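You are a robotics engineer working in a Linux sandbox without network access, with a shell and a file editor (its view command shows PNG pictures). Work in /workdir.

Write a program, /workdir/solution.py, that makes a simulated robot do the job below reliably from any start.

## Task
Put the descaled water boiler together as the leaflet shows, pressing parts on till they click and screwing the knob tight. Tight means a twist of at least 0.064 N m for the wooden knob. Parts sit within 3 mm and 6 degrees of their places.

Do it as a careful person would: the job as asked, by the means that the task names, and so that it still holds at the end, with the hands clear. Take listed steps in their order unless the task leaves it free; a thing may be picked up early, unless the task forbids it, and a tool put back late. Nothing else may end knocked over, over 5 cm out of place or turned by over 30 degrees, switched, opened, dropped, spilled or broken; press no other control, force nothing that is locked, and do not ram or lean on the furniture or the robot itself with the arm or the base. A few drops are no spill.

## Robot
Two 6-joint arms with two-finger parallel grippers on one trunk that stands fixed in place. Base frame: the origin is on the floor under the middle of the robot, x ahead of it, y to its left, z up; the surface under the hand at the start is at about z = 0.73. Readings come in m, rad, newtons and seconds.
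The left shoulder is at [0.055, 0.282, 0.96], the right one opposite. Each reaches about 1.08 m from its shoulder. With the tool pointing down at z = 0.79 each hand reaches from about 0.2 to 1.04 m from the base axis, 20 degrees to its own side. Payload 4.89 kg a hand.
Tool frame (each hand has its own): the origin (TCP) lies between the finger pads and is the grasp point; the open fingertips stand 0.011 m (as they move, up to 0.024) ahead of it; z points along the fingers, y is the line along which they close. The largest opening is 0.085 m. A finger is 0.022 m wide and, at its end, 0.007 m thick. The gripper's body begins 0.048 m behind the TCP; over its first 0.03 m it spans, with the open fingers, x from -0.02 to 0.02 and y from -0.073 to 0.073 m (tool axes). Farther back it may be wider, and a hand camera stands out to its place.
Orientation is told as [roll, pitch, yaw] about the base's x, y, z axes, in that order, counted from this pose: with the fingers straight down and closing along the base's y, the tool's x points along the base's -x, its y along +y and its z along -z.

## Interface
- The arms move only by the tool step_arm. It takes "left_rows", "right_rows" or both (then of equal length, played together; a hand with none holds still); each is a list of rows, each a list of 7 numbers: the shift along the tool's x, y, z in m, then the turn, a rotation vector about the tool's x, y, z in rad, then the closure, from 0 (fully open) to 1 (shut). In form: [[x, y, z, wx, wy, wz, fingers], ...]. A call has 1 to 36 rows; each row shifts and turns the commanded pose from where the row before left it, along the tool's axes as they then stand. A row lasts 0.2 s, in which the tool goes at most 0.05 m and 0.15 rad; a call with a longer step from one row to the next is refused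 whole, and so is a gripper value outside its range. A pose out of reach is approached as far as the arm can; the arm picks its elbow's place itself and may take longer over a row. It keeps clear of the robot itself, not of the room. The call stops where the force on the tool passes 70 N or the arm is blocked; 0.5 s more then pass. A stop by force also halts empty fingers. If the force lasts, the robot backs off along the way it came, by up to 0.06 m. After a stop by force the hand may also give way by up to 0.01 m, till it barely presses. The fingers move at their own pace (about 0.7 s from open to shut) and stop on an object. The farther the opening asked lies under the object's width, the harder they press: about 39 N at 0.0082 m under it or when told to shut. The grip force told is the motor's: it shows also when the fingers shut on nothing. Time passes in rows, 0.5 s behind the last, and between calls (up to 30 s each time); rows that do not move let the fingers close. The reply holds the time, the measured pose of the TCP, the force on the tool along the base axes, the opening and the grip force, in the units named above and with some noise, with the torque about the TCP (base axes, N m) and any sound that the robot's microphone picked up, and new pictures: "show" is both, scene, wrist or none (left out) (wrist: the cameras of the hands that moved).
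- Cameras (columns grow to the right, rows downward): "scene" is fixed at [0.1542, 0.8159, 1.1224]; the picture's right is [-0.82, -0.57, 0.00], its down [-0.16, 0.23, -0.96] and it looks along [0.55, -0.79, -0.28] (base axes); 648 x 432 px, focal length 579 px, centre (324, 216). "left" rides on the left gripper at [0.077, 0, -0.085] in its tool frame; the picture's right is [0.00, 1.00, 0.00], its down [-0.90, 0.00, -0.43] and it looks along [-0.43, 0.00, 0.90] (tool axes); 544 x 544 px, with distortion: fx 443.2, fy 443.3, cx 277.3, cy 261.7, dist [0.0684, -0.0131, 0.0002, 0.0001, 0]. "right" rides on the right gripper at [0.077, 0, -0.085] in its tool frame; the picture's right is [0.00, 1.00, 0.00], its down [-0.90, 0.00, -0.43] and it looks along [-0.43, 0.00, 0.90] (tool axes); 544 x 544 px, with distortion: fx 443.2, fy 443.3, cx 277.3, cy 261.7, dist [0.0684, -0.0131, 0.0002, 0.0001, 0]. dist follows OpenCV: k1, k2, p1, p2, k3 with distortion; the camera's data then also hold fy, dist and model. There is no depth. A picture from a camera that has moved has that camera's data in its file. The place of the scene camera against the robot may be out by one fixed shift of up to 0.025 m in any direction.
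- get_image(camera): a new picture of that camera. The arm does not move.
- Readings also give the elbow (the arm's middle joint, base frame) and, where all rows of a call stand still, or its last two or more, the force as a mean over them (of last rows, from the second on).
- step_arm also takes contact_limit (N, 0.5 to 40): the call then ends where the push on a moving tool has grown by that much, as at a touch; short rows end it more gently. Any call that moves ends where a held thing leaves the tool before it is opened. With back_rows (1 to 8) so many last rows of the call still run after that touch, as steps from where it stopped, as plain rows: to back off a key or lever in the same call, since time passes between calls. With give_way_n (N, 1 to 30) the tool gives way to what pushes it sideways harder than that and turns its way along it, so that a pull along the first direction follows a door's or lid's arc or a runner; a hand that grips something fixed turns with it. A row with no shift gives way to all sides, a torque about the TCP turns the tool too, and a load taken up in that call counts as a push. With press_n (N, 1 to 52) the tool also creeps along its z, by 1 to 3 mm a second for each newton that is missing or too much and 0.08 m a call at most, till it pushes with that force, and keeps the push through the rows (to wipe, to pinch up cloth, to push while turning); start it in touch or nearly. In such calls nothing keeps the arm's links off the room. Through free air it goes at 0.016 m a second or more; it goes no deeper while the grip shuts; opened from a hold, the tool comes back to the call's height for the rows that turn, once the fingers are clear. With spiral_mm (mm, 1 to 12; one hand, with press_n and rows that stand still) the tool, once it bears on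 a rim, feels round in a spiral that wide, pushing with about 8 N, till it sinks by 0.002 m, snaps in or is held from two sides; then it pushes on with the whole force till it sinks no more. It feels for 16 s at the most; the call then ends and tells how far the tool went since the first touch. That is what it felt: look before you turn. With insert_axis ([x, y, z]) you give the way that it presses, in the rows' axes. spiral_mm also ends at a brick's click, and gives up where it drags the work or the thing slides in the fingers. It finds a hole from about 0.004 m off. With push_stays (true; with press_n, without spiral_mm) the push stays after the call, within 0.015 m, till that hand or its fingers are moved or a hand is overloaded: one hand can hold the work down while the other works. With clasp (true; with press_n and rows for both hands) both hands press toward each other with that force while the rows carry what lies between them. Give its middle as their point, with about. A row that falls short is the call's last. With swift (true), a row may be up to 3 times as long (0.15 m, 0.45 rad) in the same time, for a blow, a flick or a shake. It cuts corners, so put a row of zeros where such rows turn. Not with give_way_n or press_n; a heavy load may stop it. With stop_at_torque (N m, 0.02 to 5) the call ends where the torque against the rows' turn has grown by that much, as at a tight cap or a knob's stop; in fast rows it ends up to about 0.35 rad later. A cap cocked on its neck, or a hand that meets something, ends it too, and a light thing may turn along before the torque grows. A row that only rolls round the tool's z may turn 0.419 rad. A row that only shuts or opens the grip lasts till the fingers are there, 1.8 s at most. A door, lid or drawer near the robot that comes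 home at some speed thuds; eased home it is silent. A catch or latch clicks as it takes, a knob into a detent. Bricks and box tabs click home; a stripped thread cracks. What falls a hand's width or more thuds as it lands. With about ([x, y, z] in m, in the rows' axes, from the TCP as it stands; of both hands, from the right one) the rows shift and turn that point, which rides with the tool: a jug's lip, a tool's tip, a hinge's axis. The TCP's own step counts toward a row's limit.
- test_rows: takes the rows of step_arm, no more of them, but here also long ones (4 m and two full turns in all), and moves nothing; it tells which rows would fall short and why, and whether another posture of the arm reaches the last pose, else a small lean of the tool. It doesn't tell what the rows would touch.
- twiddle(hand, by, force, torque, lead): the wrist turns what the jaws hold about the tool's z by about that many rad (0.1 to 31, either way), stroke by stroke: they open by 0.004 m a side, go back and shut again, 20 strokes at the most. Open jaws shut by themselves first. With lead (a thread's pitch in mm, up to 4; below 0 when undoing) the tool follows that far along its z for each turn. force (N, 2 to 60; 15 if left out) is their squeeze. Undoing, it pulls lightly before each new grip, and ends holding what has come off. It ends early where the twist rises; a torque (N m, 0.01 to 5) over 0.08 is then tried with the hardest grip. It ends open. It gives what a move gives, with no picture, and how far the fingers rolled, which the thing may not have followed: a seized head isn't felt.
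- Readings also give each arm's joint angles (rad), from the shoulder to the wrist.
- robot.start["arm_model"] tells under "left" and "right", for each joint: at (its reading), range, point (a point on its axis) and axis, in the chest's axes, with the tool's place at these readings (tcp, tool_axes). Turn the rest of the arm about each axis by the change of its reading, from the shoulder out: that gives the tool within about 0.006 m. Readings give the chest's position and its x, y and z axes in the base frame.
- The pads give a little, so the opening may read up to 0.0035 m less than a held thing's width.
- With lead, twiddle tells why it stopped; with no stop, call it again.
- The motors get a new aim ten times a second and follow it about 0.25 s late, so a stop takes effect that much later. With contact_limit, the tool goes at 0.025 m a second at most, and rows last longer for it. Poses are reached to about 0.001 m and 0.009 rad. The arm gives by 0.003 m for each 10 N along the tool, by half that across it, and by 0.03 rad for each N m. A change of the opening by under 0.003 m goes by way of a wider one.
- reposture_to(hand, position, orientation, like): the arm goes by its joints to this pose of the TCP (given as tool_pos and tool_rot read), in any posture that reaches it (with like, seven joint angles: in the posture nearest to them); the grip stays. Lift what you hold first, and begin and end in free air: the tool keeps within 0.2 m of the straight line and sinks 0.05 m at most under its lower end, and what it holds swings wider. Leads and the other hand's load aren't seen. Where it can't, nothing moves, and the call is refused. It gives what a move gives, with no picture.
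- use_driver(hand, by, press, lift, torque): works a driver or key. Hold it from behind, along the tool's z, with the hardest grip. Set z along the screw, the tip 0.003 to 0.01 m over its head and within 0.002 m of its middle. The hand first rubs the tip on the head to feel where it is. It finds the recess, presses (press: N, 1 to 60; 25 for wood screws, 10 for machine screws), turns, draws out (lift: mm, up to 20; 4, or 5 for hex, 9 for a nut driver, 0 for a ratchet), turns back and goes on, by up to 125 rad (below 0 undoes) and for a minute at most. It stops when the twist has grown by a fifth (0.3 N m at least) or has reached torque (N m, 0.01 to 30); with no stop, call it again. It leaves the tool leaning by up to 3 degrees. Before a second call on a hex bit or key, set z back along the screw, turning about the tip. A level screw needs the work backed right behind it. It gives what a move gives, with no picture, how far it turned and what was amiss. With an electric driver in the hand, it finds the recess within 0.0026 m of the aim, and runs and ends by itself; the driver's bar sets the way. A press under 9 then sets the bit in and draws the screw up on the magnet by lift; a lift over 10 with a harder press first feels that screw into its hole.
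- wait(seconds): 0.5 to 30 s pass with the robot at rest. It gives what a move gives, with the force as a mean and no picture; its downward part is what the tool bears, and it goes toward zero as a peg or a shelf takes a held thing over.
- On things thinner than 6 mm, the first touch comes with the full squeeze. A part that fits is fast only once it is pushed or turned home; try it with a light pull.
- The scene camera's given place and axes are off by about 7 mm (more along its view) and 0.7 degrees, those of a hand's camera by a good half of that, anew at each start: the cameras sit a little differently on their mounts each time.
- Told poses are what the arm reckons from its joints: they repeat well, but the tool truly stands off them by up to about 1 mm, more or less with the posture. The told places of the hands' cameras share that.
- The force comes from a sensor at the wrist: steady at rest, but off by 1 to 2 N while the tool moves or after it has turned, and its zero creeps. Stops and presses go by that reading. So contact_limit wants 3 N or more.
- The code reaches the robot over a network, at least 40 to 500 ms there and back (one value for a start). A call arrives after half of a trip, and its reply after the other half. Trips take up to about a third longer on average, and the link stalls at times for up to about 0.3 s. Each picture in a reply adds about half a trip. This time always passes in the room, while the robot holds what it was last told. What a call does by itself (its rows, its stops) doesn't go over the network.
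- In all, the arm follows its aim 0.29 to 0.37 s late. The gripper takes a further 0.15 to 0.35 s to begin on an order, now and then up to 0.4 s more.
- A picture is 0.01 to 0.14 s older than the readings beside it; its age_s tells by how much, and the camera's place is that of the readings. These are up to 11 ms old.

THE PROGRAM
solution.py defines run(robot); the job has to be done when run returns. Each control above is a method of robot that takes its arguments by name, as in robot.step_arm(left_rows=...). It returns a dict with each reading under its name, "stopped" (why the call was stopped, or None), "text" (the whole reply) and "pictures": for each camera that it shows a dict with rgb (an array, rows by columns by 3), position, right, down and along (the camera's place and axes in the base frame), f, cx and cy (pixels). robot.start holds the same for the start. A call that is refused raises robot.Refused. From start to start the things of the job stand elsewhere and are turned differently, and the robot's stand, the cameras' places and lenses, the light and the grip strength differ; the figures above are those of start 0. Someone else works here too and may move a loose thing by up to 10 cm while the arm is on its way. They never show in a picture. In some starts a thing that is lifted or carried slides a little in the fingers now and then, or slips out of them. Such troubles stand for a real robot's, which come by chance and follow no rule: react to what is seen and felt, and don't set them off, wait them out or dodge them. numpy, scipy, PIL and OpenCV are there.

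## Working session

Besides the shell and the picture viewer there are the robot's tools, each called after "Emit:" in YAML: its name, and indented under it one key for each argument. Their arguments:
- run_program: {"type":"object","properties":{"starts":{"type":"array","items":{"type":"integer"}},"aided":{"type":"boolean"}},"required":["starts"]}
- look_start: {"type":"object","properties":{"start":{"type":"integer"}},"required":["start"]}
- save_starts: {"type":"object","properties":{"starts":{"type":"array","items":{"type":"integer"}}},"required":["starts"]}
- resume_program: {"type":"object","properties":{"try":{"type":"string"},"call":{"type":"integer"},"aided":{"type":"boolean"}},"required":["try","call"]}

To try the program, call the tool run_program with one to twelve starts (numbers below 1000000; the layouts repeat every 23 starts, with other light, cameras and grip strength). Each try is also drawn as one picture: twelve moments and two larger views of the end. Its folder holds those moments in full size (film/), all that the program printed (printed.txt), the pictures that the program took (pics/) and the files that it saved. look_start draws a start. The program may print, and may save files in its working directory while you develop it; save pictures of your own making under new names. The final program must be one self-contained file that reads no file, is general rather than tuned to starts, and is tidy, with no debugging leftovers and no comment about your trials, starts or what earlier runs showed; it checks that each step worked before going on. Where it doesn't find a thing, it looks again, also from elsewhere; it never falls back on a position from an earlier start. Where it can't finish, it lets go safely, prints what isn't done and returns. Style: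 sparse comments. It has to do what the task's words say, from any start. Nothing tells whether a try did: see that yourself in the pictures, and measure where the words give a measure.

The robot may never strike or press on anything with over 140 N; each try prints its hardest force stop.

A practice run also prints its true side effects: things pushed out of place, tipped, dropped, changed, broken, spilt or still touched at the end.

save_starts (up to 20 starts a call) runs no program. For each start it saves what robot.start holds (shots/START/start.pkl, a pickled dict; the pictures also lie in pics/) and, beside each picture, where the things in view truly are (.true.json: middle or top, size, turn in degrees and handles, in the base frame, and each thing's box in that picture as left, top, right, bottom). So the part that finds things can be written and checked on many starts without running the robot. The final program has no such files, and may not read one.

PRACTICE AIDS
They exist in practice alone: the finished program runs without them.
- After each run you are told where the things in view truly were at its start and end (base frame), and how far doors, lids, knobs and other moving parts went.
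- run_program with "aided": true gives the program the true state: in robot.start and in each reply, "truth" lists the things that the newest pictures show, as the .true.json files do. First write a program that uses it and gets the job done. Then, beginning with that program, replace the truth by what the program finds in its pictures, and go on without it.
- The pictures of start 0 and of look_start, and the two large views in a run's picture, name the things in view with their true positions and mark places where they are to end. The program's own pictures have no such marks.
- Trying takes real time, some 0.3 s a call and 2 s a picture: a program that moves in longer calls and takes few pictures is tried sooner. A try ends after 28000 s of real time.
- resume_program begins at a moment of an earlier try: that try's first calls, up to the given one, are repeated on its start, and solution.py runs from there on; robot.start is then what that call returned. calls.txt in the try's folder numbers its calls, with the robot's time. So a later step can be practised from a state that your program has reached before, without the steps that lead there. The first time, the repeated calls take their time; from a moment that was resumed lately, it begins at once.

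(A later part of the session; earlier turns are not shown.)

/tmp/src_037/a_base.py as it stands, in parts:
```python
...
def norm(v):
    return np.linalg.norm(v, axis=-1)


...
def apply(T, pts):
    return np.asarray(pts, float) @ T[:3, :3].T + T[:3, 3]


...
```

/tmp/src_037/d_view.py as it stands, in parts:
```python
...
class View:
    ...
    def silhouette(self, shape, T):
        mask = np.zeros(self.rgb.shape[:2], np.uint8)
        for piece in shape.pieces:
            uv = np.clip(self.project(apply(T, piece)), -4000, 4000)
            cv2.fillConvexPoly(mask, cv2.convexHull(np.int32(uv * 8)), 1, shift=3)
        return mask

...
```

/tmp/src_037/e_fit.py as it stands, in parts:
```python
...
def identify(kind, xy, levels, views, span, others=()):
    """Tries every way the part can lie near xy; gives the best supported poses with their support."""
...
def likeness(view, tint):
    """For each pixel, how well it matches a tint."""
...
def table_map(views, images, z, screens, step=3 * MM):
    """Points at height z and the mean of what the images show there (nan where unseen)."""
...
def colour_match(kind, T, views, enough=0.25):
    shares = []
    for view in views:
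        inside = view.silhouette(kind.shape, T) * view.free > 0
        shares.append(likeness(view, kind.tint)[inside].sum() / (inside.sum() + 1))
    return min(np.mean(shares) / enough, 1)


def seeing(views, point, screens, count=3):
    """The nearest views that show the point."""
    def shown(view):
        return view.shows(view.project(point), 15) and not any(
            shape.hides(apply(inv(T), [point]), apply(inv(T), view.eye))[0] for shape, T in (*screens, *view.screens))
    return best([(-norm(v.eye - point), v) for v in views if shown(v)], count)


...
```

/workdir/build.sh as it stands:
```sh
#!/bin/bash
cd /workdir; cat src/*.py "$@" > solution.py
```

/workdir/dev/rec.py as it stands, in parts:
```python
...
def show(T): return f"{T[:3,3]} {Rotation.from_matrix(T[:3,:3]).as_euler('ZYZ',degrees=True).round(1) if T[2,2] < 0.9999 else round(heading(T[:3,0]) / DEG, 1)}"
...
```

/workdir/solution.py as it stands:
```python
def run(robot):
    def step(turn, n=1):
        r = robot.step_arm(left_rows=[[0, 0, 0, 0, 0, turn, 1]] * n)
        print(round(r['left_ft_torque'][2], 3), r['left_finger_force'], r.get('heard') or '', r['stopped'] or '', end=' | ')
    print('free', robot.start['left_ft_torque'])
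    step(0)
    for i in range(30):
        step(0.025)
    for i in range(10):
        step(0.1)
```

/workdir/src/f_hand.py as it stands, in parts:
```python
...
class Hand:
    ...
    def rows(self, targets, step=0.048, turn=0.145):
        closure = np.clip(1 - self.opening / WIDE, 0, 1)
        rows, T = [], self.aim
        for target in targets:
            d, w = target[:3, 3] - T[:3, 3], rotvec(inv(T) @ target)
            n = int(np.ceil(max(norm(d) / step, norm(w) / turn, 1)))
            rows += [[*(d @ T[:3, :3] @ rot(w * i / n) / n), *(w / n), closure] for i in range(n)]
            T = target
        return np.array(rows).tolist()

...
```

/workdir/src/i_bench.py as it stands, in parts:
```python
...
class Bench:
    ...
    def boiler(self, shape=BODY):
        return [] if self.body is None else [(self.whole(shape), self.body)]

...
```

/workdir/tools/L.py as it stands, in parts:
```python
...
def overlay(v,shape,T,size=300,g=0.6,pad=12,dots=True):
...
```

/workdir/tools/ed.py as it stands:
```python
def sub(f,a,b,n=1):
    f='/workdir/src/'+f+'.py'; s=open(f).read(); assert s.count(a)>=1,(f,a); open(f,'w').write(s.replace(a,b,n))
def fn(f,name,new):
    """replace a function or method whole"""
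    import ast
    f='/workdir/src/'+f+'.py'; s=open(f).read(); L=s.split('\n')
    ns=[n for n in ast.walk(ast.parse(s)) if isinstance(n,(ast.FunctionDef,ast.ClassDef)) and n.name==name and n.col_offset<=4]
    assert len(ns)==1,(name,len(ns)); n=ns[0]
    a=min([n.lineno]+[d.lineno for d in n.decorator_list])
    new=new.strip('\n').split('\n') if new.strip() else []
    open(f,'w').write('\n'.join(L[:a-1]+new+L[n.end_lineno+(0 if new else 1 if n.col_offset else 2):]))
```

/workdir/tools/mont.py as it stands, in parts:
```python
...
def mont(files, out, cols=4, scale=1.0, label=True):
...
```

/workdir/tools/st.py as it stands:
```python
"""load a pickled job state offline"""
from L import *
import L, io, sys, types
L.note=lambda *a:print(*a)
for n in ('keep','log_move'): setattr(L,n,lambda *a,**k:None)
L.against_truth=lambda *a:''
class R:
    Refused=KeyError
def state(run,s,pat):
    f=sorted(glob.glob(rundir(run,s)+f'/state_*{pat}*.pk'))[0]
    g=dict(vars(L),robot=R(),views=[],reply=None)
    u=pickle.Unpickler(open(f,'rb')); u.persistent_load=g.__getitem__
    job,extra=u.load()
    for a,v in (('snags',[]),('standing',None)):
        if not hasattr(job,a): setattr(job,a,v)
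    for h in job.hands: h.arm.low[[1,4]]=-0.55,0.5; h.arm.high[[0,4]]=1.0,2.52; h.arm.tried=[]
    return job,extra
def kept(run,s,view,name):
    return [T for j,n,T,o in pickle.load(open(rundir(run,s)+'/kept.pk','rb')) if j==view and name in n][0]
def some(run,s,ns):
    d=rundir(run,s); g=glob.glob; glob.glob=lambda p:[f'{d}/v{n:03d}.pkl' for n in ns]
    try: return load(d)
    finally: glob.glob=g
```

Emit:
resume_program:
  try: "038_start168"
  call: 230

```text
start 168: the program ran to its end; ended at 697 s after 41 calls; force stops 0; side effects: kt knob is still touched; kt handle does not stay where it was left; kt lens does not stay where it was left; kt rocker does not stay where it was left; picture: runs/039_start168/film.png
truly, at the start (base frame, m): water boiler body middle [0.686, 0.029, 0.8], turned -76.0 degrees; scale filter middle [0.728, 0.143, 0.739], turned 94.0 degrees; steam tube middle [0.635, 0.21, 0.789], turned -90.0 degrees; water boiler handle middle [0.689, -0.188, 0.75], turned -90.0 degrees; switch cover middle [0.698, -0.308, 0.747], turned 162.0 degrees; lamp lens middle [0.849, -0.358, 0.74], turned 8.0 degrees; water boiler lid middle [0.592, 0.401, 0.756], turned 125.0 degrees; wooden knob middle [0.781, 0.246, 0.749], turned -145.0 degrees; boiler lid board middle [0.705, 0.3, 0.744], turned -90.0 degrees; boiler handle board middle [0.705, -0.24, 0.738], turned -90.0 degrees
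truly, at the end (base frame, m): water boiler body middle [0.662, -0.005, 0.804], turned 178.0 degrees; scale filter middle [0.693, -0.007, 0.83], turned 178.0 degrees; steam tube middle [0.633, -0.004, 0.808], turned 88.0 degrees; water boiler handle middle [0.563, -0.001, 0.807], turned 178.0 degrees; switch cover middle [0.554, -0.005, 0.872], turned -2.0 degrees; lamp lens middle [0.584, -0.006, 0.874], turned 5.0 degrees; water boiler lid middle [0.66, -0.01, 0.886], turned 11.0 degrees; wooden knob middle [0.659, -0.012, 0.907], turned 115.0 degrees; boiler handle board middle [0.705, -0.24, 0.738], turned -90.0 degrees; silver sachet middle [0.937, 0.048, 0.733]; cup middle [0.964, -0.117, 0.767], turned -86.0 degrees; saucer middle [0.963, -0.1, 0.741], turned -90.0 degrees; boiler lid board middle [0.705, 0.3, 0.744], turned -90.0 degrees
truly, parts that move: kettle lid turns from 0 (shut) to 82 (open) degrees: -0 at the start, -0 to -0 on the way, -0 at the end
free [0.01, 0.12, -0.06]
-0.04 28.4   | 0.18 28.6   | 0.14 29.1   | 0.13 28.9   | 0.14 28.6   | 0.08 29.3   | 0.08 28.4   | 0.14 28.9   | 0.12 29.1   | 0.14 28.5   | 0.15 28.8   | 0.13 29.4   | 0.15 29.1   | 0.15 29.1   | 0.17 29.1   | 0.17 28.7   | 0.17 28.5   | 0.13 28.7   | 0.16 28.7   | 0.09 28.6   | 0.16 29.1   | 0.18 28.5   | 0.14 28.8   | 0.01 28.4   | 0.0 29.0   | -0.02 29.0   | -0.07 29.0   | -0.07 28.3   | -0.07 28.7   | -0.08 29.1   | -0.08 28.7   | -0.09 28.8   | -0.07 28.4   | -0.05 28.6   | -0.08 28.9   | -0.07 29.2   | -0.09 28.9   | -0.06 28.6   | -0.07 28.3   | -0.1 29.1   | -0.1 28.7   |
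```

```bash
cd /workdir && cp -r src /tmp/src_038 && cat > /tmp/e.py <<'EOF'
from ed import *
sub('f_hand','''            n = int(np.ceil(max(norm(d) / step, norm(w) / turn, 1)))
''','''            gently = -d[2] / 0.012 if target[2, 3] < TABLE + 0.19 else 0
            n = int(np.ceil(max(norm(d) / step, norm(w) / turn, gently, 1)))
''')
EOF
./py /tmp/e.py && ./build.sh dev/rec.py
```

```text
(no output)
```

Emit:
run_program:
  starts: [161,162,163,164,166,169,170,171]

```text
start 161: the program ran to its end; ended at 930 s after 355 calls; force stops 0; side effects: none; picture: runs/040_start161/film.png
truly, at the start (base frame, m): water boiler body middle [0.633, 0.011, 0.8], turned -88.0 degrees; scale filter middle [0.487, 0.128, 0.742], turned 81.0 degrees; steam tube middle [0.522, 0.21, 0.789], turned -91.0 degrees; water boiler handle middle [0.577, -0.187, 0.75], turned -91.0 degrees; switch cover middle [0.617, -0.373, 0.747], turned 101.0 degrees; lamp lens middle [0.693, -0.347, 0.748], turned -142.0 degrees; water boiler lid middle [0.689, 0.342, 0.756], turned -67.0 degrees; wooden knob middle [0.57, 0.35, 0.749], turned -152.0 degrees; boiler handle board middle [0.591, -0.239, 0.738], turned -91.0 degrees; kettle lid middle [0.99, -0.306, 0.924], turned to -0.0 degrees (shut 0.0, open 82.0); cup middle [0.864, -0.117, 0.767], turned -86.0 degrees; boiler lid board middle [0.594, 0.298, 0.744], turned -91.0 degrees; saucer middle [0.863, -0.1, 0.741], turned -90.0 degrees; electric kettle middle [0.985, -0.34, 0.831], turned -99.0 degrees
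truly, at the end (base frame, m): water boiler body middle [0.632, 0.011, 0.8], turned -100.0 degrees; water boiler handle middle [0.614, -0.086, 0.807], turned -100.0 degrees; switch cover middle [0.613, -0.092, 0.872], turned 80.0 degrees; lamp lens middle [0.619, -0.062, 0.872], turned -62.0 degrees; water boiler lid middle [0.632, 0.013, 0.882], turned -100.0 degrees; wooden knob middle [0.632, 0.013, 0.903], turned 174.0 degrees
truly, parts that move: kettle lid turns from 0 (shut) to 82 (open) degrees: -0 at the start, -0 to -0 on the way, -0 at the end; kettle switch turns from 0 (shut) to 14 (open) degrees: 0 at the start, 0 to 0 on the way, 0 at the end
trying again: the scale filter slipped out of the fingers
trying again: the switch cover slipped out of the fingers
trying again: the lid slipped out of the fingers
fitted 7 pics 132 cpu 177

start 162: the program ran to its end; ended at 719 s after 258 calls; force stops 0; side effects: none; picture: runs/040_start162/film.png
truly, at the start (base frame, m): water boiler body middle [0.654, 0.031, 0.8], turned -94.0 degrees; scale filter middle [0.6, 0.22, 0.742], turned 104.0 degrees; steam tube middle [0.533, 0.206, 0.789], turned -89.0 degrees; water boiler handle middle [0.587, -0.19, 0.75], turned -89.0 degrees; switch cover middle [0.477, -0.376, 0.747], turned 77.0 degrees; lamp lens middle [0.692, -0.214, 0.748], turned -58.0 degrees; water boiler lid middle [0.701, 0.371, 0.756], turned -99.0 degrees; wooden knob middle [0.569, 0.352, 0.749], turned 146.0 degrees; boiler handle board middle [0.604, -0.242, 0.738], turned -89.0 degrees; boiler lid board middle [0.602, 0.297, 0.744], turned -89.0 degrees; cup middle [0.864, -0.117, 0.767], turned -86.0 degrees; kettle lid middle [0.99, -0.306,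 0.924], turned to -0.0 degrees (shut 0.0, open 82.0); saucer middle [0.863, -0.1, 0.741], turned -90.0 degrees; electric kettle middle [0.985, -0.34, 0.831], turned -99.0 degrees
truly, at the end (base frame, m): water boiler body middle [0.655, 0.027, 0.8], turned -95.0 degrees; water boiler handle middle [0.646, -0.072, 0.807], turned -95.0 degrees; switch cover middle [0.645, -0.077, 0.872], turned 85.0 degrees; lamp lens middle [0.648, -0.048, 0.872], turned 26.0 degrees; water boiler lid middle [0.655, 0.028, 0.882], turned -149.0 degrees; wooden knob middle [0.655, 0.028, 0.903], turned 115.0 degrees
truly, parts that move: kettle lid turns from 0 (shut) to 82 (open) degrees: -0 at the start, -0 to -0 on the way, -0 at the end; kettle switch turns from 0 (shut) to 14 (open) degrees: 0 at the start, 0 to 0 on the way, 0 at the end
fitted 7 pics 70 cpu 62

start 163: the program ran to its end; ended at 538 s after 244 calls; force stops 0; side effects: none; picture: runs/040_start163/film.png
truly, at the start (base frame, m): water boiler body middle [0.743, 0.103, 0.8], turned 87.0 degrees; scale filter middle [0.631, 0.52, 0.737], turned 135.0 degrees; steam tube middle [0.63, 0.278, 0.789], turned -80.0 degrees; water boiler handle middle [0.65, -0.104, 0.75], turned -89.0 degrees; switch cover middle [0.777, -0.109, 0.747], turned 48.0 degrees; lamp lens middle [0.798, -0.27, 0.748], turned -3.0 degrees; water boiler lid middle [0.795, 0.453, 0.756], turned 26.0 degrees; wooden knob middle [0.691, 0.341, 0.749], turned -58.0 degrees; boiler lid board middle [0.683, 0.379, 0.744], turned -80.0 degrees; boiler handle board middle [0.666, -0.155, 0.738], turned -89.0 degrees
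truly, at the end (base frame, m): water boiler body middle [0.744, 0.104, 0.8], turned 87.0 degrees; steam tube middle [0.745, 0.133, 0.805], turned 8.0 degrees; water boiler handle middle [0.603, -0.122, 0.75], turned -90.0 degrees; switch cover middle [0.777, -0.109, 0.747], turned 48.0 degrees; lamp lens middle [0.798, -0.27, 0.748], turned -3.0 degrees; water boiler lid middle [0.795, 0.453, 0.756], turned 26.0 degrees; wooden knob middle [0.691, 0.341, 0.749], turned -58.0 degrees
truly, parts that move: kettle lid turns from 0 (shut) to 82 (open) degrees: -0 at the start, -0 to -0 on the way, -0 at the end
giving up: too many tries; not fitted: handle, switch cover, lamp lens, lid, knob
fitted 2 pics 75 cpu 111

start 164: the program ran to its end; ended at 756 s after 252 calls; force stops 0; side effects: none; picture: runs/040_start164/film.png
truly, at the start (base frame, m): water boiler body middle [0.738, 0.115, 0.8], turned -111.0 degrees; scale filter middle [0.638, 0.252, 0.739], turned 52.0 degrees; steam tube middle [0.66, 0.314, 0.789], turned -99.0 degrees; water boiler handle middle [0.71, -0.103, 0.75], turned -93.0 degrees; switch cover middle [0.557, -0.177, 0.738], turned 79.0 degrees; lamp lens middle [0.618, -0.235, 0.748], turned 144.0 degrees; water boiler lid middle [0.765, 0.3, 0.756], turned 50.0 degrees; wooden knob middle [0.686, 0.45, 0.749], turned 29.0 degrees; boiler handle board middle [0.723, -0.156, 0.738], turned -93.0 degrees; boiler lid board middle [0.743, 0.391, 0.744], turned -99.0 degrees
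truly, at the end (base frame, m): water boiler body middle [0.738, 0.115, 0.8], turned -111.0 degrees; water boiler handle middle [0.703, 0.022, 0.807], turned -111.0 degrees; switch cover middle [0.701, 0.017, 0.872], turned -111.0 degrees; lamp lens middle [0.712, 0.045, 0.872], turned -147.0 degrees; water boiler lid middle [0.738, 0.116, 0.882], turned 30.0 degrees; wooden knob middle [0.738, 0.116, 0.903], turned -16.0 degrees
truly, parts that move: kettle lid turns from 0 (shut) to 82 (open) degrees: -0 at the start, -0 to -0 on the way, -0 at the end
fitted 7 pics 74 cpu 111

start 166: the program ran to its end; ended at 705 s after 242 calls; force stops 0; side effects: none; picture: runs/040_start166/film.png
truly, at the start (base frame, m): water boiler body middle [0.692, -0.075, 0.8], turned 43.0 degrees; scale filter middle [0.573, 0.358, 0.737], turned -145.0 degrees; steam tube middle [0.566, 0.106, 0.789], turned -89.0 degrees; water boiler handle middle [0.645, -0.297, 0.75], turned -96.0 degrees; switch cover middle [0.63, -0.381, 0.747], turned -164.0 degrees; lamp lens middle [0.63, -0.466, 0.748], turned -79.0 degrees; water boiler lid middle [0.66, 0.143, 0.756], turned 19.0 degrees; wooden knob middle [0.526, 0.146, 0.749], turned 114.0 degrees; boiler lid board middle [0.635, 0.197, 0.744], turned -89.0 degrees; boiler handle board middle [0.654, -0.351, 0.738], turned -96.0 degrees; cup middle [0.914, -0.217, 0.767], turned -86.0 degrees; saucer middle [0.913, -0.2, 0.741], turned -90.0 degrees; water boiler leaflet middle [1.045, 0.164, 0.863], turned -82.0 degrees; kettle lid middle [1.04, -0.406, 0.924], turned to -0.0 degrees (shut 0.0, open 82.0)
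truly, at the end (base frame, m): water boiler body middle [0.601, -0.076, 0.8], turned 38.0 degrees; wooden knob middle [0.6, -0.076, 0.903], turned 83.0 degrees
truly, parts that move: kettle lid turns from 0 (shut) to 82 (open) degrees: -0 at the start, -0 to -0 on the way, -0 at the end
fitted 7 pics 70 cpu 62

start 169: the program ran to its end; ended at 715 s after 245 calls; force stops 0; side effects: none; picture: runs/040_start169/film.png
truly, at the start (base frame, m): water boiler body middle [0.597, -0.032, 0.8], turned -14.0 degrees; scale filter middle [0.62, 0.169, 0.742], turned 155.0 degrees; steam tube middle [0.479, 0.129, 0.789], turned -88.0 degrees; water boiler handle middle [0.564, -0.227, 0.75], turned -91.0 degrees; switch cover middle [0.419, -0.279, 0.738], turned 87.0 degrees; lamp lens middle [0.601, -0.307, 0.748], turned -56.0 degrees; water boiler lid middle [0.441, 0.301, 0.756], turned 139.0 degrees; wooden knob middle [0.7, 0.105, 0.741], turned -158.0 degrees; boiler handle board middle [0.579, -0.279, 0.738], turned -91.0 degrees; kettle lid middle [0.94, -0.356, 0.924], turned to -0.0 degrees (shut 0.0, open 82.0); cup middle [0.814, -0.167, 0.767], turned -86.0 degrees; boiler lid board middle [0.545, 0.222, 0.744], turned -88.0 degrees; saucer middle [0.813, -0.15, 0.741], turned -90.0 degrees; water boiler leaflet middle [0.927, 0.21, 0.863], turned -88.0 degrees; electric kettle middle [0.935, -0.39, 0.831], turned -99.0 degrees; silver sachet middle [0.783, -0.005, 0.733]
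truly, at the end (base frame, m): water boiler body middle [0.598, -0.033, 0.8], turned -21.0 degrees; water boiler handle middle [0.69, -0.068, 0.807], turned -20.0 degrees; switch cover middle [0.696, -0.07, 0.872], turned -21.0 degrees; lamp lens middle [0.668, -0.059, 0.872], turned -78.0 degrees; water boiler lid middle [0.597, -0.032, 0.882], turned 88.0 degrees; wooden knob middle [0.597, -0.032, 0.903], turned 160.0 degrees
truly, parts that move: kettle lid turns from 0 (shut) to 82 (open) degrees: -0 at the start, -0 to -0 on the way, -0 at the end; kettle switch turns from 0 (shut) to 14 (open) degrees: 0 at the start, 0 to 0 on the way, 0 at the end
fitted 7 pics 70 cpu 66

start 170: the program ran to its end; ended at 806 s after 296 calls; force stops 0; side effects: none; picture: runs/040_start170/film.png
truly, at the start (base frame, m): water boiler body middle [0.617, 0.072, 0.8], turned -84.0 degrees; scale filter middle [0.593, 0.21, 0.742], turned 11.0 degrees; steam tube middle [0.476, 0.251, 0.789], turned -87.0 degrees; water boiler handle middle [0.54, -0.155, 0.75], turned -95.0 degrees; switch cover middle [0.401, -0.047, 0.743], turned -12.0 degrees; lamp lens middle [0.64, -0.146, 0.748], turned 41.0 degrees; water boiler lid middle [0.565, 0.42, 0.756], turned -91.0 degrees; wooden knob middle [0.533, 0.271, 0.749], turned 81.0 degrees; boiler lid board middle [0.541, 0.345, 0.744], turned -87.0 degrees; boiler handle board middle [0.551, -0.208, 0.738], turned -95.0 degrees; water boiler leaflet middle [0.964, 0.317, 0.863], turned -89.0 degrees; cup middle [0.814, -0.067, 0.767], turned -86.0 degrees; saucer middle [0.813, -0.05, 0.741], turned -90.0 degrees
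truly, at the end (base frame, m): water boiler body middle [0.616, 0.071, 0.8], turned -92.0 degrees; water boiler handle middle [0.613, -0.028, 0.807], turned -92.0 degrees; switch cover middle [0.612, -0.034, 0.872], turned -92.0 degrees; lamp lens middle [0.613, -0.004, 0.872], turned -18.0 degrees; water boiler lid middle [0.616, 0.072, 0.882], turned -138.0 degrees; wooden knob middle [0.616, 0.072, 0.903], turned 55.0 degrees; boiler lid board middle [0.541, 0.345, 0.744], turned -87.0 degrees
truly, parts that move: kettle switch turns from 0 (shut) to 14 (open) degrees: 0 at the start, 0 to 0 on the way, 0 at the end; kettle lid turns from 0 (shut) to 82 (open) degrees: -0 at the start, -0 to -0 on the way, -0 at the end
trying again: the lid slipped out of the fingers
fitted 7 pics 93 cpu 91

start 171: the program ran to its end; ended at 733 s after 250 calls; force stops 0; side effects: none; picture: runs/040_start171/film.png
truly, at the start (base frame, m): water boiler body middle [0.661, 0.088, 0.8], turned 25.0 degrees; scale filter middle [0.725, 0.305, 0.742], turned 24.0 degrees; steam tube middle [0.569, 0.28, 0.789], turned -94.0 degrees; water boiler handle middle [0.632, -0.171, 0.75], turned -81.0 degrees; switch cover middle [0.726, -0.231, 0.747], turned -85.0 degrees; lamp lens middle [0.54, -0.283, 0.748], turned -120.0 degrees; water boiler lid middle [0.604, 0.434, 0.756], turned 139.0 degrees; wooden knob middle [0.685, 0.283, 0.749], turned -129.0 degrees; boiler lid board middle [0.646, 0.364, 0.744], turned -94.0 degrees; boiler handle board middle [0.656, -0.22, 0.738], turned -81.0 degrees
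truly, at the end (base frame, m): water boiler body middle [0.664, 0.085, 0.8], turned -126.0 degrees; water boiler handle middle [0.606, 0.005, 0.807], turned -126.0 degrees; switch cover middle [0.602, 0.001, 0.872], turned -126.0 degrees; lamp lens middle [0.62, 0.025, 0.872], turned -65.0 degrees; water boiler lid middle [0.665, 0.086, 0.882], turned 113.0 degrees; wooden knob middle [0.665, 0.086, 0.903], turned -132.0 degrees
truly, parts that move: kettle lid turns from 0 (shut) to 82 (open) degrees: -0 at the start, -0 to -0 on the way, -0 at the end
fitted 7 pics 69 cpu 96
```

```bash
cd /workdir; ./sm 40; ./lg 40 163 | cut -c1-150 | grep -v "probe\|hover\|in hand" | head -70; ./lg 34 140 | head -10 | cut -c1-150
```

```text
161 8.3  boards c| TROUBLE boards c| c| .push c| .push c| ...push c| TROUBLE boards c| .c| .c| TROUBLE boards c| .push push c| ..twiddle twist 
162 9.1  boards c| .push c| .push c| ......push c| ...spiral ....push c| .push c| .push push c| ..twiddle twist twist 
163 8.5  boards c| .push c| .push c| c| c| c| c| c| c| c| c| c| 
164 9.9  boards c| c| .push c| .push c| c| .push c| .push c| .c| .push push c| ..twiddle twist 
166 7.4  boards c| ...spiral push c| .c| .push c| .push c| .push c| .push push c| ..twiddle twist 
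169 10.6  boards c| .push c| .push c| ..push c| c| ......push c| .c| .push push c| ..twiddle twist 
170 9.8  boards c| .push c| .push c| ....spiral c| ......push cc| c| .push c| TROUBLE boards c| .push push c| ..twiddle twist 
171 10.5  boards c| .push c| .push c| ......push c| .....c| .push c| .push push c| ..twiddle twist 
0 pads 0.85
0 pads 0.8
0 boards ['[ 0.6672 -0.1555  0.73  ] 0.5', '[0.6816 0.3785 0.73  ] 10.2'] body 0.61 [0.742  0.1007 0.73  ] 86.5
70 body 18 0.61 [1.4 1.4] 0.0
94 body 21 0.6 [-0.4 -1.1] -0.0
94 awkward 12.88
104 close scale filter 24 [(0.68, 0.2), (0.65, 0.2)] 1 [0.6558 0.4959 0.7394] [135.4  77.5  -1.4] 
104 direct scale filter 1.86
104 plan ('left', array([-8.9,  0. , 66.7]), array([ 0.71,  0.  , -0.71]), array([ 0.39, -0.37, -0.84]), array([-0.59,  0.6 , -0.54]))
120 body 27 0.63 [-0.2 -0.5] 0.0
123 body 28 0.63 [0.  0.5] 0.0
137 rails 8.5
143 body 29 0.72 [1.1 0.6] 0.6
143 sits 29 0.66 [ 0.  -0.1  0.6] 
151 push 8 -0.1 
160 close steam tube 30 [(0.78, 1.0), (0.73, 1.0)] 1 [0.6302 0.2776 0.7386] -0.0 
160 direct steam tube 0.21
160 plan ('left', array([  0.,   0., 109.]), array([ 0.,  0., -1.]), array([-0.,  0., -1.]), array([-1.,  0.,  0.]))
173 body 33 0.67 [-0.4  0.5] 0.1
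178 body 34 0.52 [ 0.1 -0.3] -0.1
188 push 8 0.5 snap
207 close handle 35 [(0.58, -0.0), (0.52, -0.0)] 1 [ 0.5728 -0.0041  0.7498] [  0.6  90.  -90. ] 
207 direct handle inf
207 detour 15.54 [ 0.4868 -0.0733  0.75  ] [ 30.  90. -90.]
207 plan ('right', array([127.8, -13.8,  82. ]), array([-0.,  1., -0.]), array([-0.,  0., -1.]), array([-1.  ,  0.02,  0.  ]))
207 awkward 12.55
239 close handle 39 [(0.6, 0.0), (0.55, 0.0)] 1 [ 0.4873 -0.073   0.7495] [ 29.9  90.  -90. ] 
239 direct handle inf
239 detour 15.54 [ 0.4868 -0.0733  0.75  ] [ 30.  90. -90.]
239 plan ('right', array([127.8, -13.8,  82. ]), array([-0.,  1., -0.]), array([ 0.,  0., -1.]), array([-0.88, -0.47, -0.  ]))
239 awkward 12.55
269 close handle 43 [(0.58, 0.0), (0.53, 0.0)] 1 [ 0.4868 -0.0737  0.7495] [ 30.  90. -90.] 
269 direct handle inf
269 detour 15.54 [ 0.4868 -0.0733  0.75  ] [ 30.  90. -90.]
269 plan ('right', array([127.8, -13.8,  82. ]), array([-0.,  1., -0.]), array([ 0.,  0., -1.]), array([-0.88, -0.47, -0.  ]))
269 awkward 12.55
298 close handle 47 [(0.53, 0.0), (0.48, 0.0)] 1 [ 0.4881 -0.073   0.7496] [ 29.9  90.  -90. ] 
298 direct handle inf
298 detour 15.63 [0.4868 0.5017 0.75  ] [ 30.  90. -90.]
298 plan ('left', array([127.8, -13.8,  82. ]), array([-0.,  1., -0.]), array([-0.,  0., -1.]), array([-0.88, -0.47, -0.  ]))
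298 awkward 12.55
344 close handle 51 [(0.59, 0.0), (0.54, 0.0)] 1 [0.4867 0.5029 0.7498] [ 29.4  90.  -90. ] 
344 direct handle inf
344 detour 15.54 [0.4868 0.5017 0.75  ] [ 30.  90. -90.]
344 plan ('left', array([127.8, -13.8,  82. ]), array([-0.,  1., -0.]), array([ 0.,  0., -1.]), array([-0.89, -0.46, -0.  ]))
344 awkward 12.55
375 close handle 55 [(0.59, 0.0), (0.54, 0.0)] 1 [0.4875 0.5031 0.7496] [ 29.7  90.  -90. ] 
375 direct handle inf
375 detour 15.54 [0.4868 0.5017 0.75  ] [ 30.  90. -90.]
375 plan ('left', array([127.8, -13.8,  82. ]), array([-0.,  1., -0.]), array([ 0.,  0., -1.]), array([-0.88, -0.47, -0.  ]))
375 awkward 12.55
404 close handle 59 [(0.54, 0.0), (0.48, -0.0)] 1 [0.4871 0.5012 0.75  ] [ 30.3  90.  -90. ] 
404 direct handle inf
404 detour 15.66 [0.4868 0.5017 0.75  ] [ 30.  90. -90.]
404 plan ('left', array([127.9, -14.3,  85.8]), array([-0.01,  0.97, -0.26]), array([-0.23, -0.12, -0.97]), array([-0.85, -0.46,  0.26]))
404 awkward 12.55
433 close handle 63 [(0.55, 0.0), (0.49, 0.0)] 1 [0.4865 0.5012 0.7496] [ 30.2  90.  -90. ] 
433 direct handle inf
433 detour 15.74 [0.4868 0.5017 0.75  ] [ 30.  90. -90.]
433 plan ('left', array([127.9, -15.1,  85. ]), array([-0.01,  0.97, -0.26]), array([-0.23, -0.12, -0.97]), array([-0.85, -0.46,  0.26]))
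433 awkward 12.55
463 close handle 67 [(0.55, 0.0), (0.49, -0.0)] 1 [0.4868 0.5014 0.7499] [ 30.1  90.  -90. ] 
463 direct handle inf
463 detour 15.92 [0.5867 0.0033 0.75  ] [-30.  90. -90.]
463 plan ('left', array([127.7, -14.3,  78.2]), array([0.01, 0.97, 0.26]), array([ 0.23,  0.12, -0.97]), array([-0.85, -0.46, -0.26]))
463 awkward 12.55
508 close handle 71 [(0.59, -0.0), (0.55, -0.0)] 1 [0.589  0.0051 0.7501] [-30.8  90.  -90. ] 
508 direct handle inf
508 detour 15.54 [ 0.5265 -0.0217  0.75  ] [  0.  90. -90.]
508 plan ('right', array([127.8, -13.8,  82. ]), array([-0.,  1., -0.]), array([-0., -0., -1.]), array([-0.84,  0.54,  0.  ]))
0 pads 0.81
0 pads 0.88
0 boards ['[ 0.6635 -0.1556  0.73  ] 0.4', '[0.6825 0.3789 0.73  ] 10.2'] body 0.65 [0.7433 0.1009 0.73  ] 86.7
72 body 18 0.46 [-1.1  0.8] -0.1
99 body 21 0.66 [ 1.1 -0.1] -0.0
99 awkward 9.69
99 arrange left [0.7434 0.1017 0.7298] 86.4 [0.6534 0.1017 0.7298] -153.6
108 body 24 0.66 [ 0.  -0.5] 0.1
136 body 25 0.7 [-1.   3.7] -1.5
145 close scale filter 27 [(0.65, 0.2), (0.58, 0.2)] 1 [0.6555 0.4965 0.7394] [135.2  77.7  -0.6] 
```

```bash
cd /workdir && cat > /tmp/tb.py <<'EOF'
from st import *
ims=[]
for run,s in ((40,163),(34,140)):
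    job,_=state(run,s,'attempt_filter'); V=some(run,s,range(18))
    ch=[table_map(V,[v.rgb[...,c].astype(np.float32) for v in V],TABLE,(),2*MM) for c in (2,1,0)]
    im=np.uint8(np.nan_to_num(np.dstack([c[1] for c in ch]))).copy()
    h=cv2.convexHull(np.int32((job.table[:,:2]-(0.25,-0.7))[:,::-1]/0.002)); cv2.polylines(im,[h],True,(0,255,0),1)
    for k,T in job.loose.items():
        p=apply(T,k.shape.middle); print(s,k.name,p); cv2.circle(im,tuple(np.int32((p[:2]-(0.25,-0.7))[::-1]/0.002)),6,(0,0,255),1)
    lk=table_map(V,[likeness(v,(0.09,-0.33,0.2,0)) for v in V],TABLE,(),2*MM)[1]
    ims.append(np.vstack([im[::-1,::-1],np.dstack([np.uint8(255*np.nan_to_num(lk))]*3)[::-1,::-1]]))
    print(job.far,len(job.table))
cv2.imwrite('/workdir/v/a.png',np.hstack(ims))
EOF
./py /tmp/tb.py
```

```text
163 scale filter [0.6306 0.5197 0.7362]
163 steam tube [0.6293 0.2775 0.7899]
163 lid [0.7935 0.4515 0.7553]
163 handle [ 0.6514 -0.1034  0.7506]
163 knob [0.6899 0.3401 0.7484]
163 lamp lens [ 0.799  -0.27    0.7488]
163 switch cover [0.8053 0.1205 0.7378]
0.8043880932826288 13013
140 scale filter [0.6311 0.519  0.7377]
140 steam tube [0.6301 0.2775 0.7891]
140 lid [0.7943 0.4519 0.7554]
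140 handle [ 0.6479 -0.1031  0.7506]
140 knob [0.6907 0.3405 0.7486]
140 lamp lens [ 0.7965 -0.2704  0.7469]
140 switch cover [ 0.7759 -0.1096  0.7461]
0.803022828940688 12461
```

View /workdir/v/a.png

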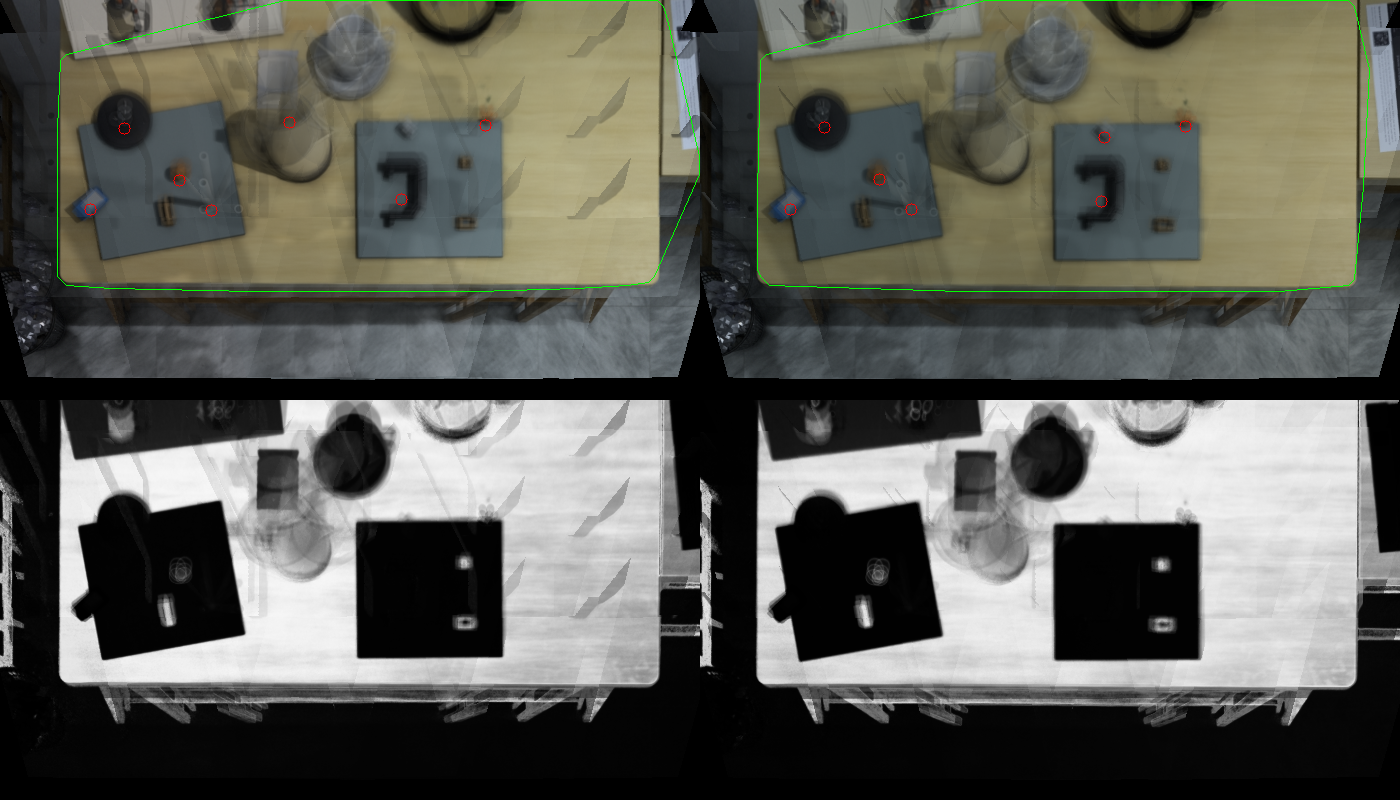

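```bash
cd /workdir && grep "spot switch" runs/040_start163/log.txt; grep "spot switch" runs/035_start146/log.txt | head -18; cat > /tmp/t.py <<'EOF'
from st import *
job,_=state(40,163,'attempt_filter'); V=some(40,163,range(18))
p=np.array([0.777,-0.109,0.747]); ims=[]
near=seeing(V,p,job.boiler(BULK),6)
fits=identify(COVER,p,[BOARD_TOP],near[:3],0.016,job.boiler(BULK)); s,T=max(fits,key=lambda f:f[0]); print(s,show(T),colour_match(COVER,T,near[:3]),[colour_match(COVER,T,[v],1) for v in near])
for v in near: ims.append(overlay(v,COVER.shape,T,230,0.8,pad=20,dots=False))
for v in near:
    m=v.silhouette(COVER.shape,T)>0; c=np.median(v.rgb[m],0); print(v.name,c,np.log((c[[0,2]]+5)/(c[1]+5)),np.median(cv2.medianBlur(v.rgb[...,2].copy(),151)[m]))
T=job.loose[COVER]; near=seeing(V,apply(T,COVER.shape.middle),job.boiler(BULK)); print([v.name for v in near])
for v in near: ims.append(overlay(v,COVER.shape,T,230,0.8,pad=20))
mont(ims,'/workdir/v/a.png',6,1)
EOF
./py /tmp/t.py
```

```text
0 spot switch cover [ 0.781 -0.112  0.75 ] 0.52 3
0 spot switch cover [0.859 0.035 0.75 ] 0.31 3
0 spot switch cover [0.847 0.005 0.75 ] 0.31 3
0 spot switch cover [0.826 0.179 0.75 ] 0.47 3
0 spot switch cover [0.826 0.128 0.75 ] 0.56 1
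0 spot switch cover [0.346 0.152 0.75 ] 0.23 3
0 spot switch cover [ 0.76  -0.106  0.75 ] 0.29 3
0 spot switch cover [0.349 0.296 0.75 ] 0.05 2
0 spot switch cover [0.349 0.425 0.75 ] 0.11 2
0 spot switch cover [ 0.415 -0.28   0.75 ] 0.4 2
0 spot switch cover [0.346 0.071 0.75 ] 0.0 3
0 spot switch cover [ 0.346 -0.07   0.75 ] 0.04 3
0 spot switch cover [0.421 0.458 0.75 ] 0.35 1
343 spot switch cover [0.349 0.296 0.75 ] 0.1 2
343 spot switch cover [ 0.763 -0.106  0.75 ] 0.02 3
343 spot switch cover [0.346 0.152 0.75 ] 0.13 3
343 spot switch cover [ 0.412 -0.28   0.75 ] 0.61 2
0.5421424797290125 [ 0.7761 -0.1143  0.7385] [   0.     0.  -132.1] 1 [np.float64(0.5001415690645798), np.float64(0.5975422106291118), np.float64(0.630334590408963), np.float64(0.3825730816308027), np.float64(0.4113321139579085), np.float64(0.4247858326905852)]
5 [131. 142. 148.] [-0.0778  0.04  ] 114.0
3 [127. 138. 144.] [-0.08    0.0411] 106.0
0 [55. 58. 61.] [-0.0488  0.0465] 43.0
7 [113.5 123.  125. ] [-0.0771  0.0155] 106.0
10 [117. 122. 125.] [-0.0402  0.0233] 108.0
9 [123. 133. 137.] [-0.0752  0.0286] 109.0
[]
```

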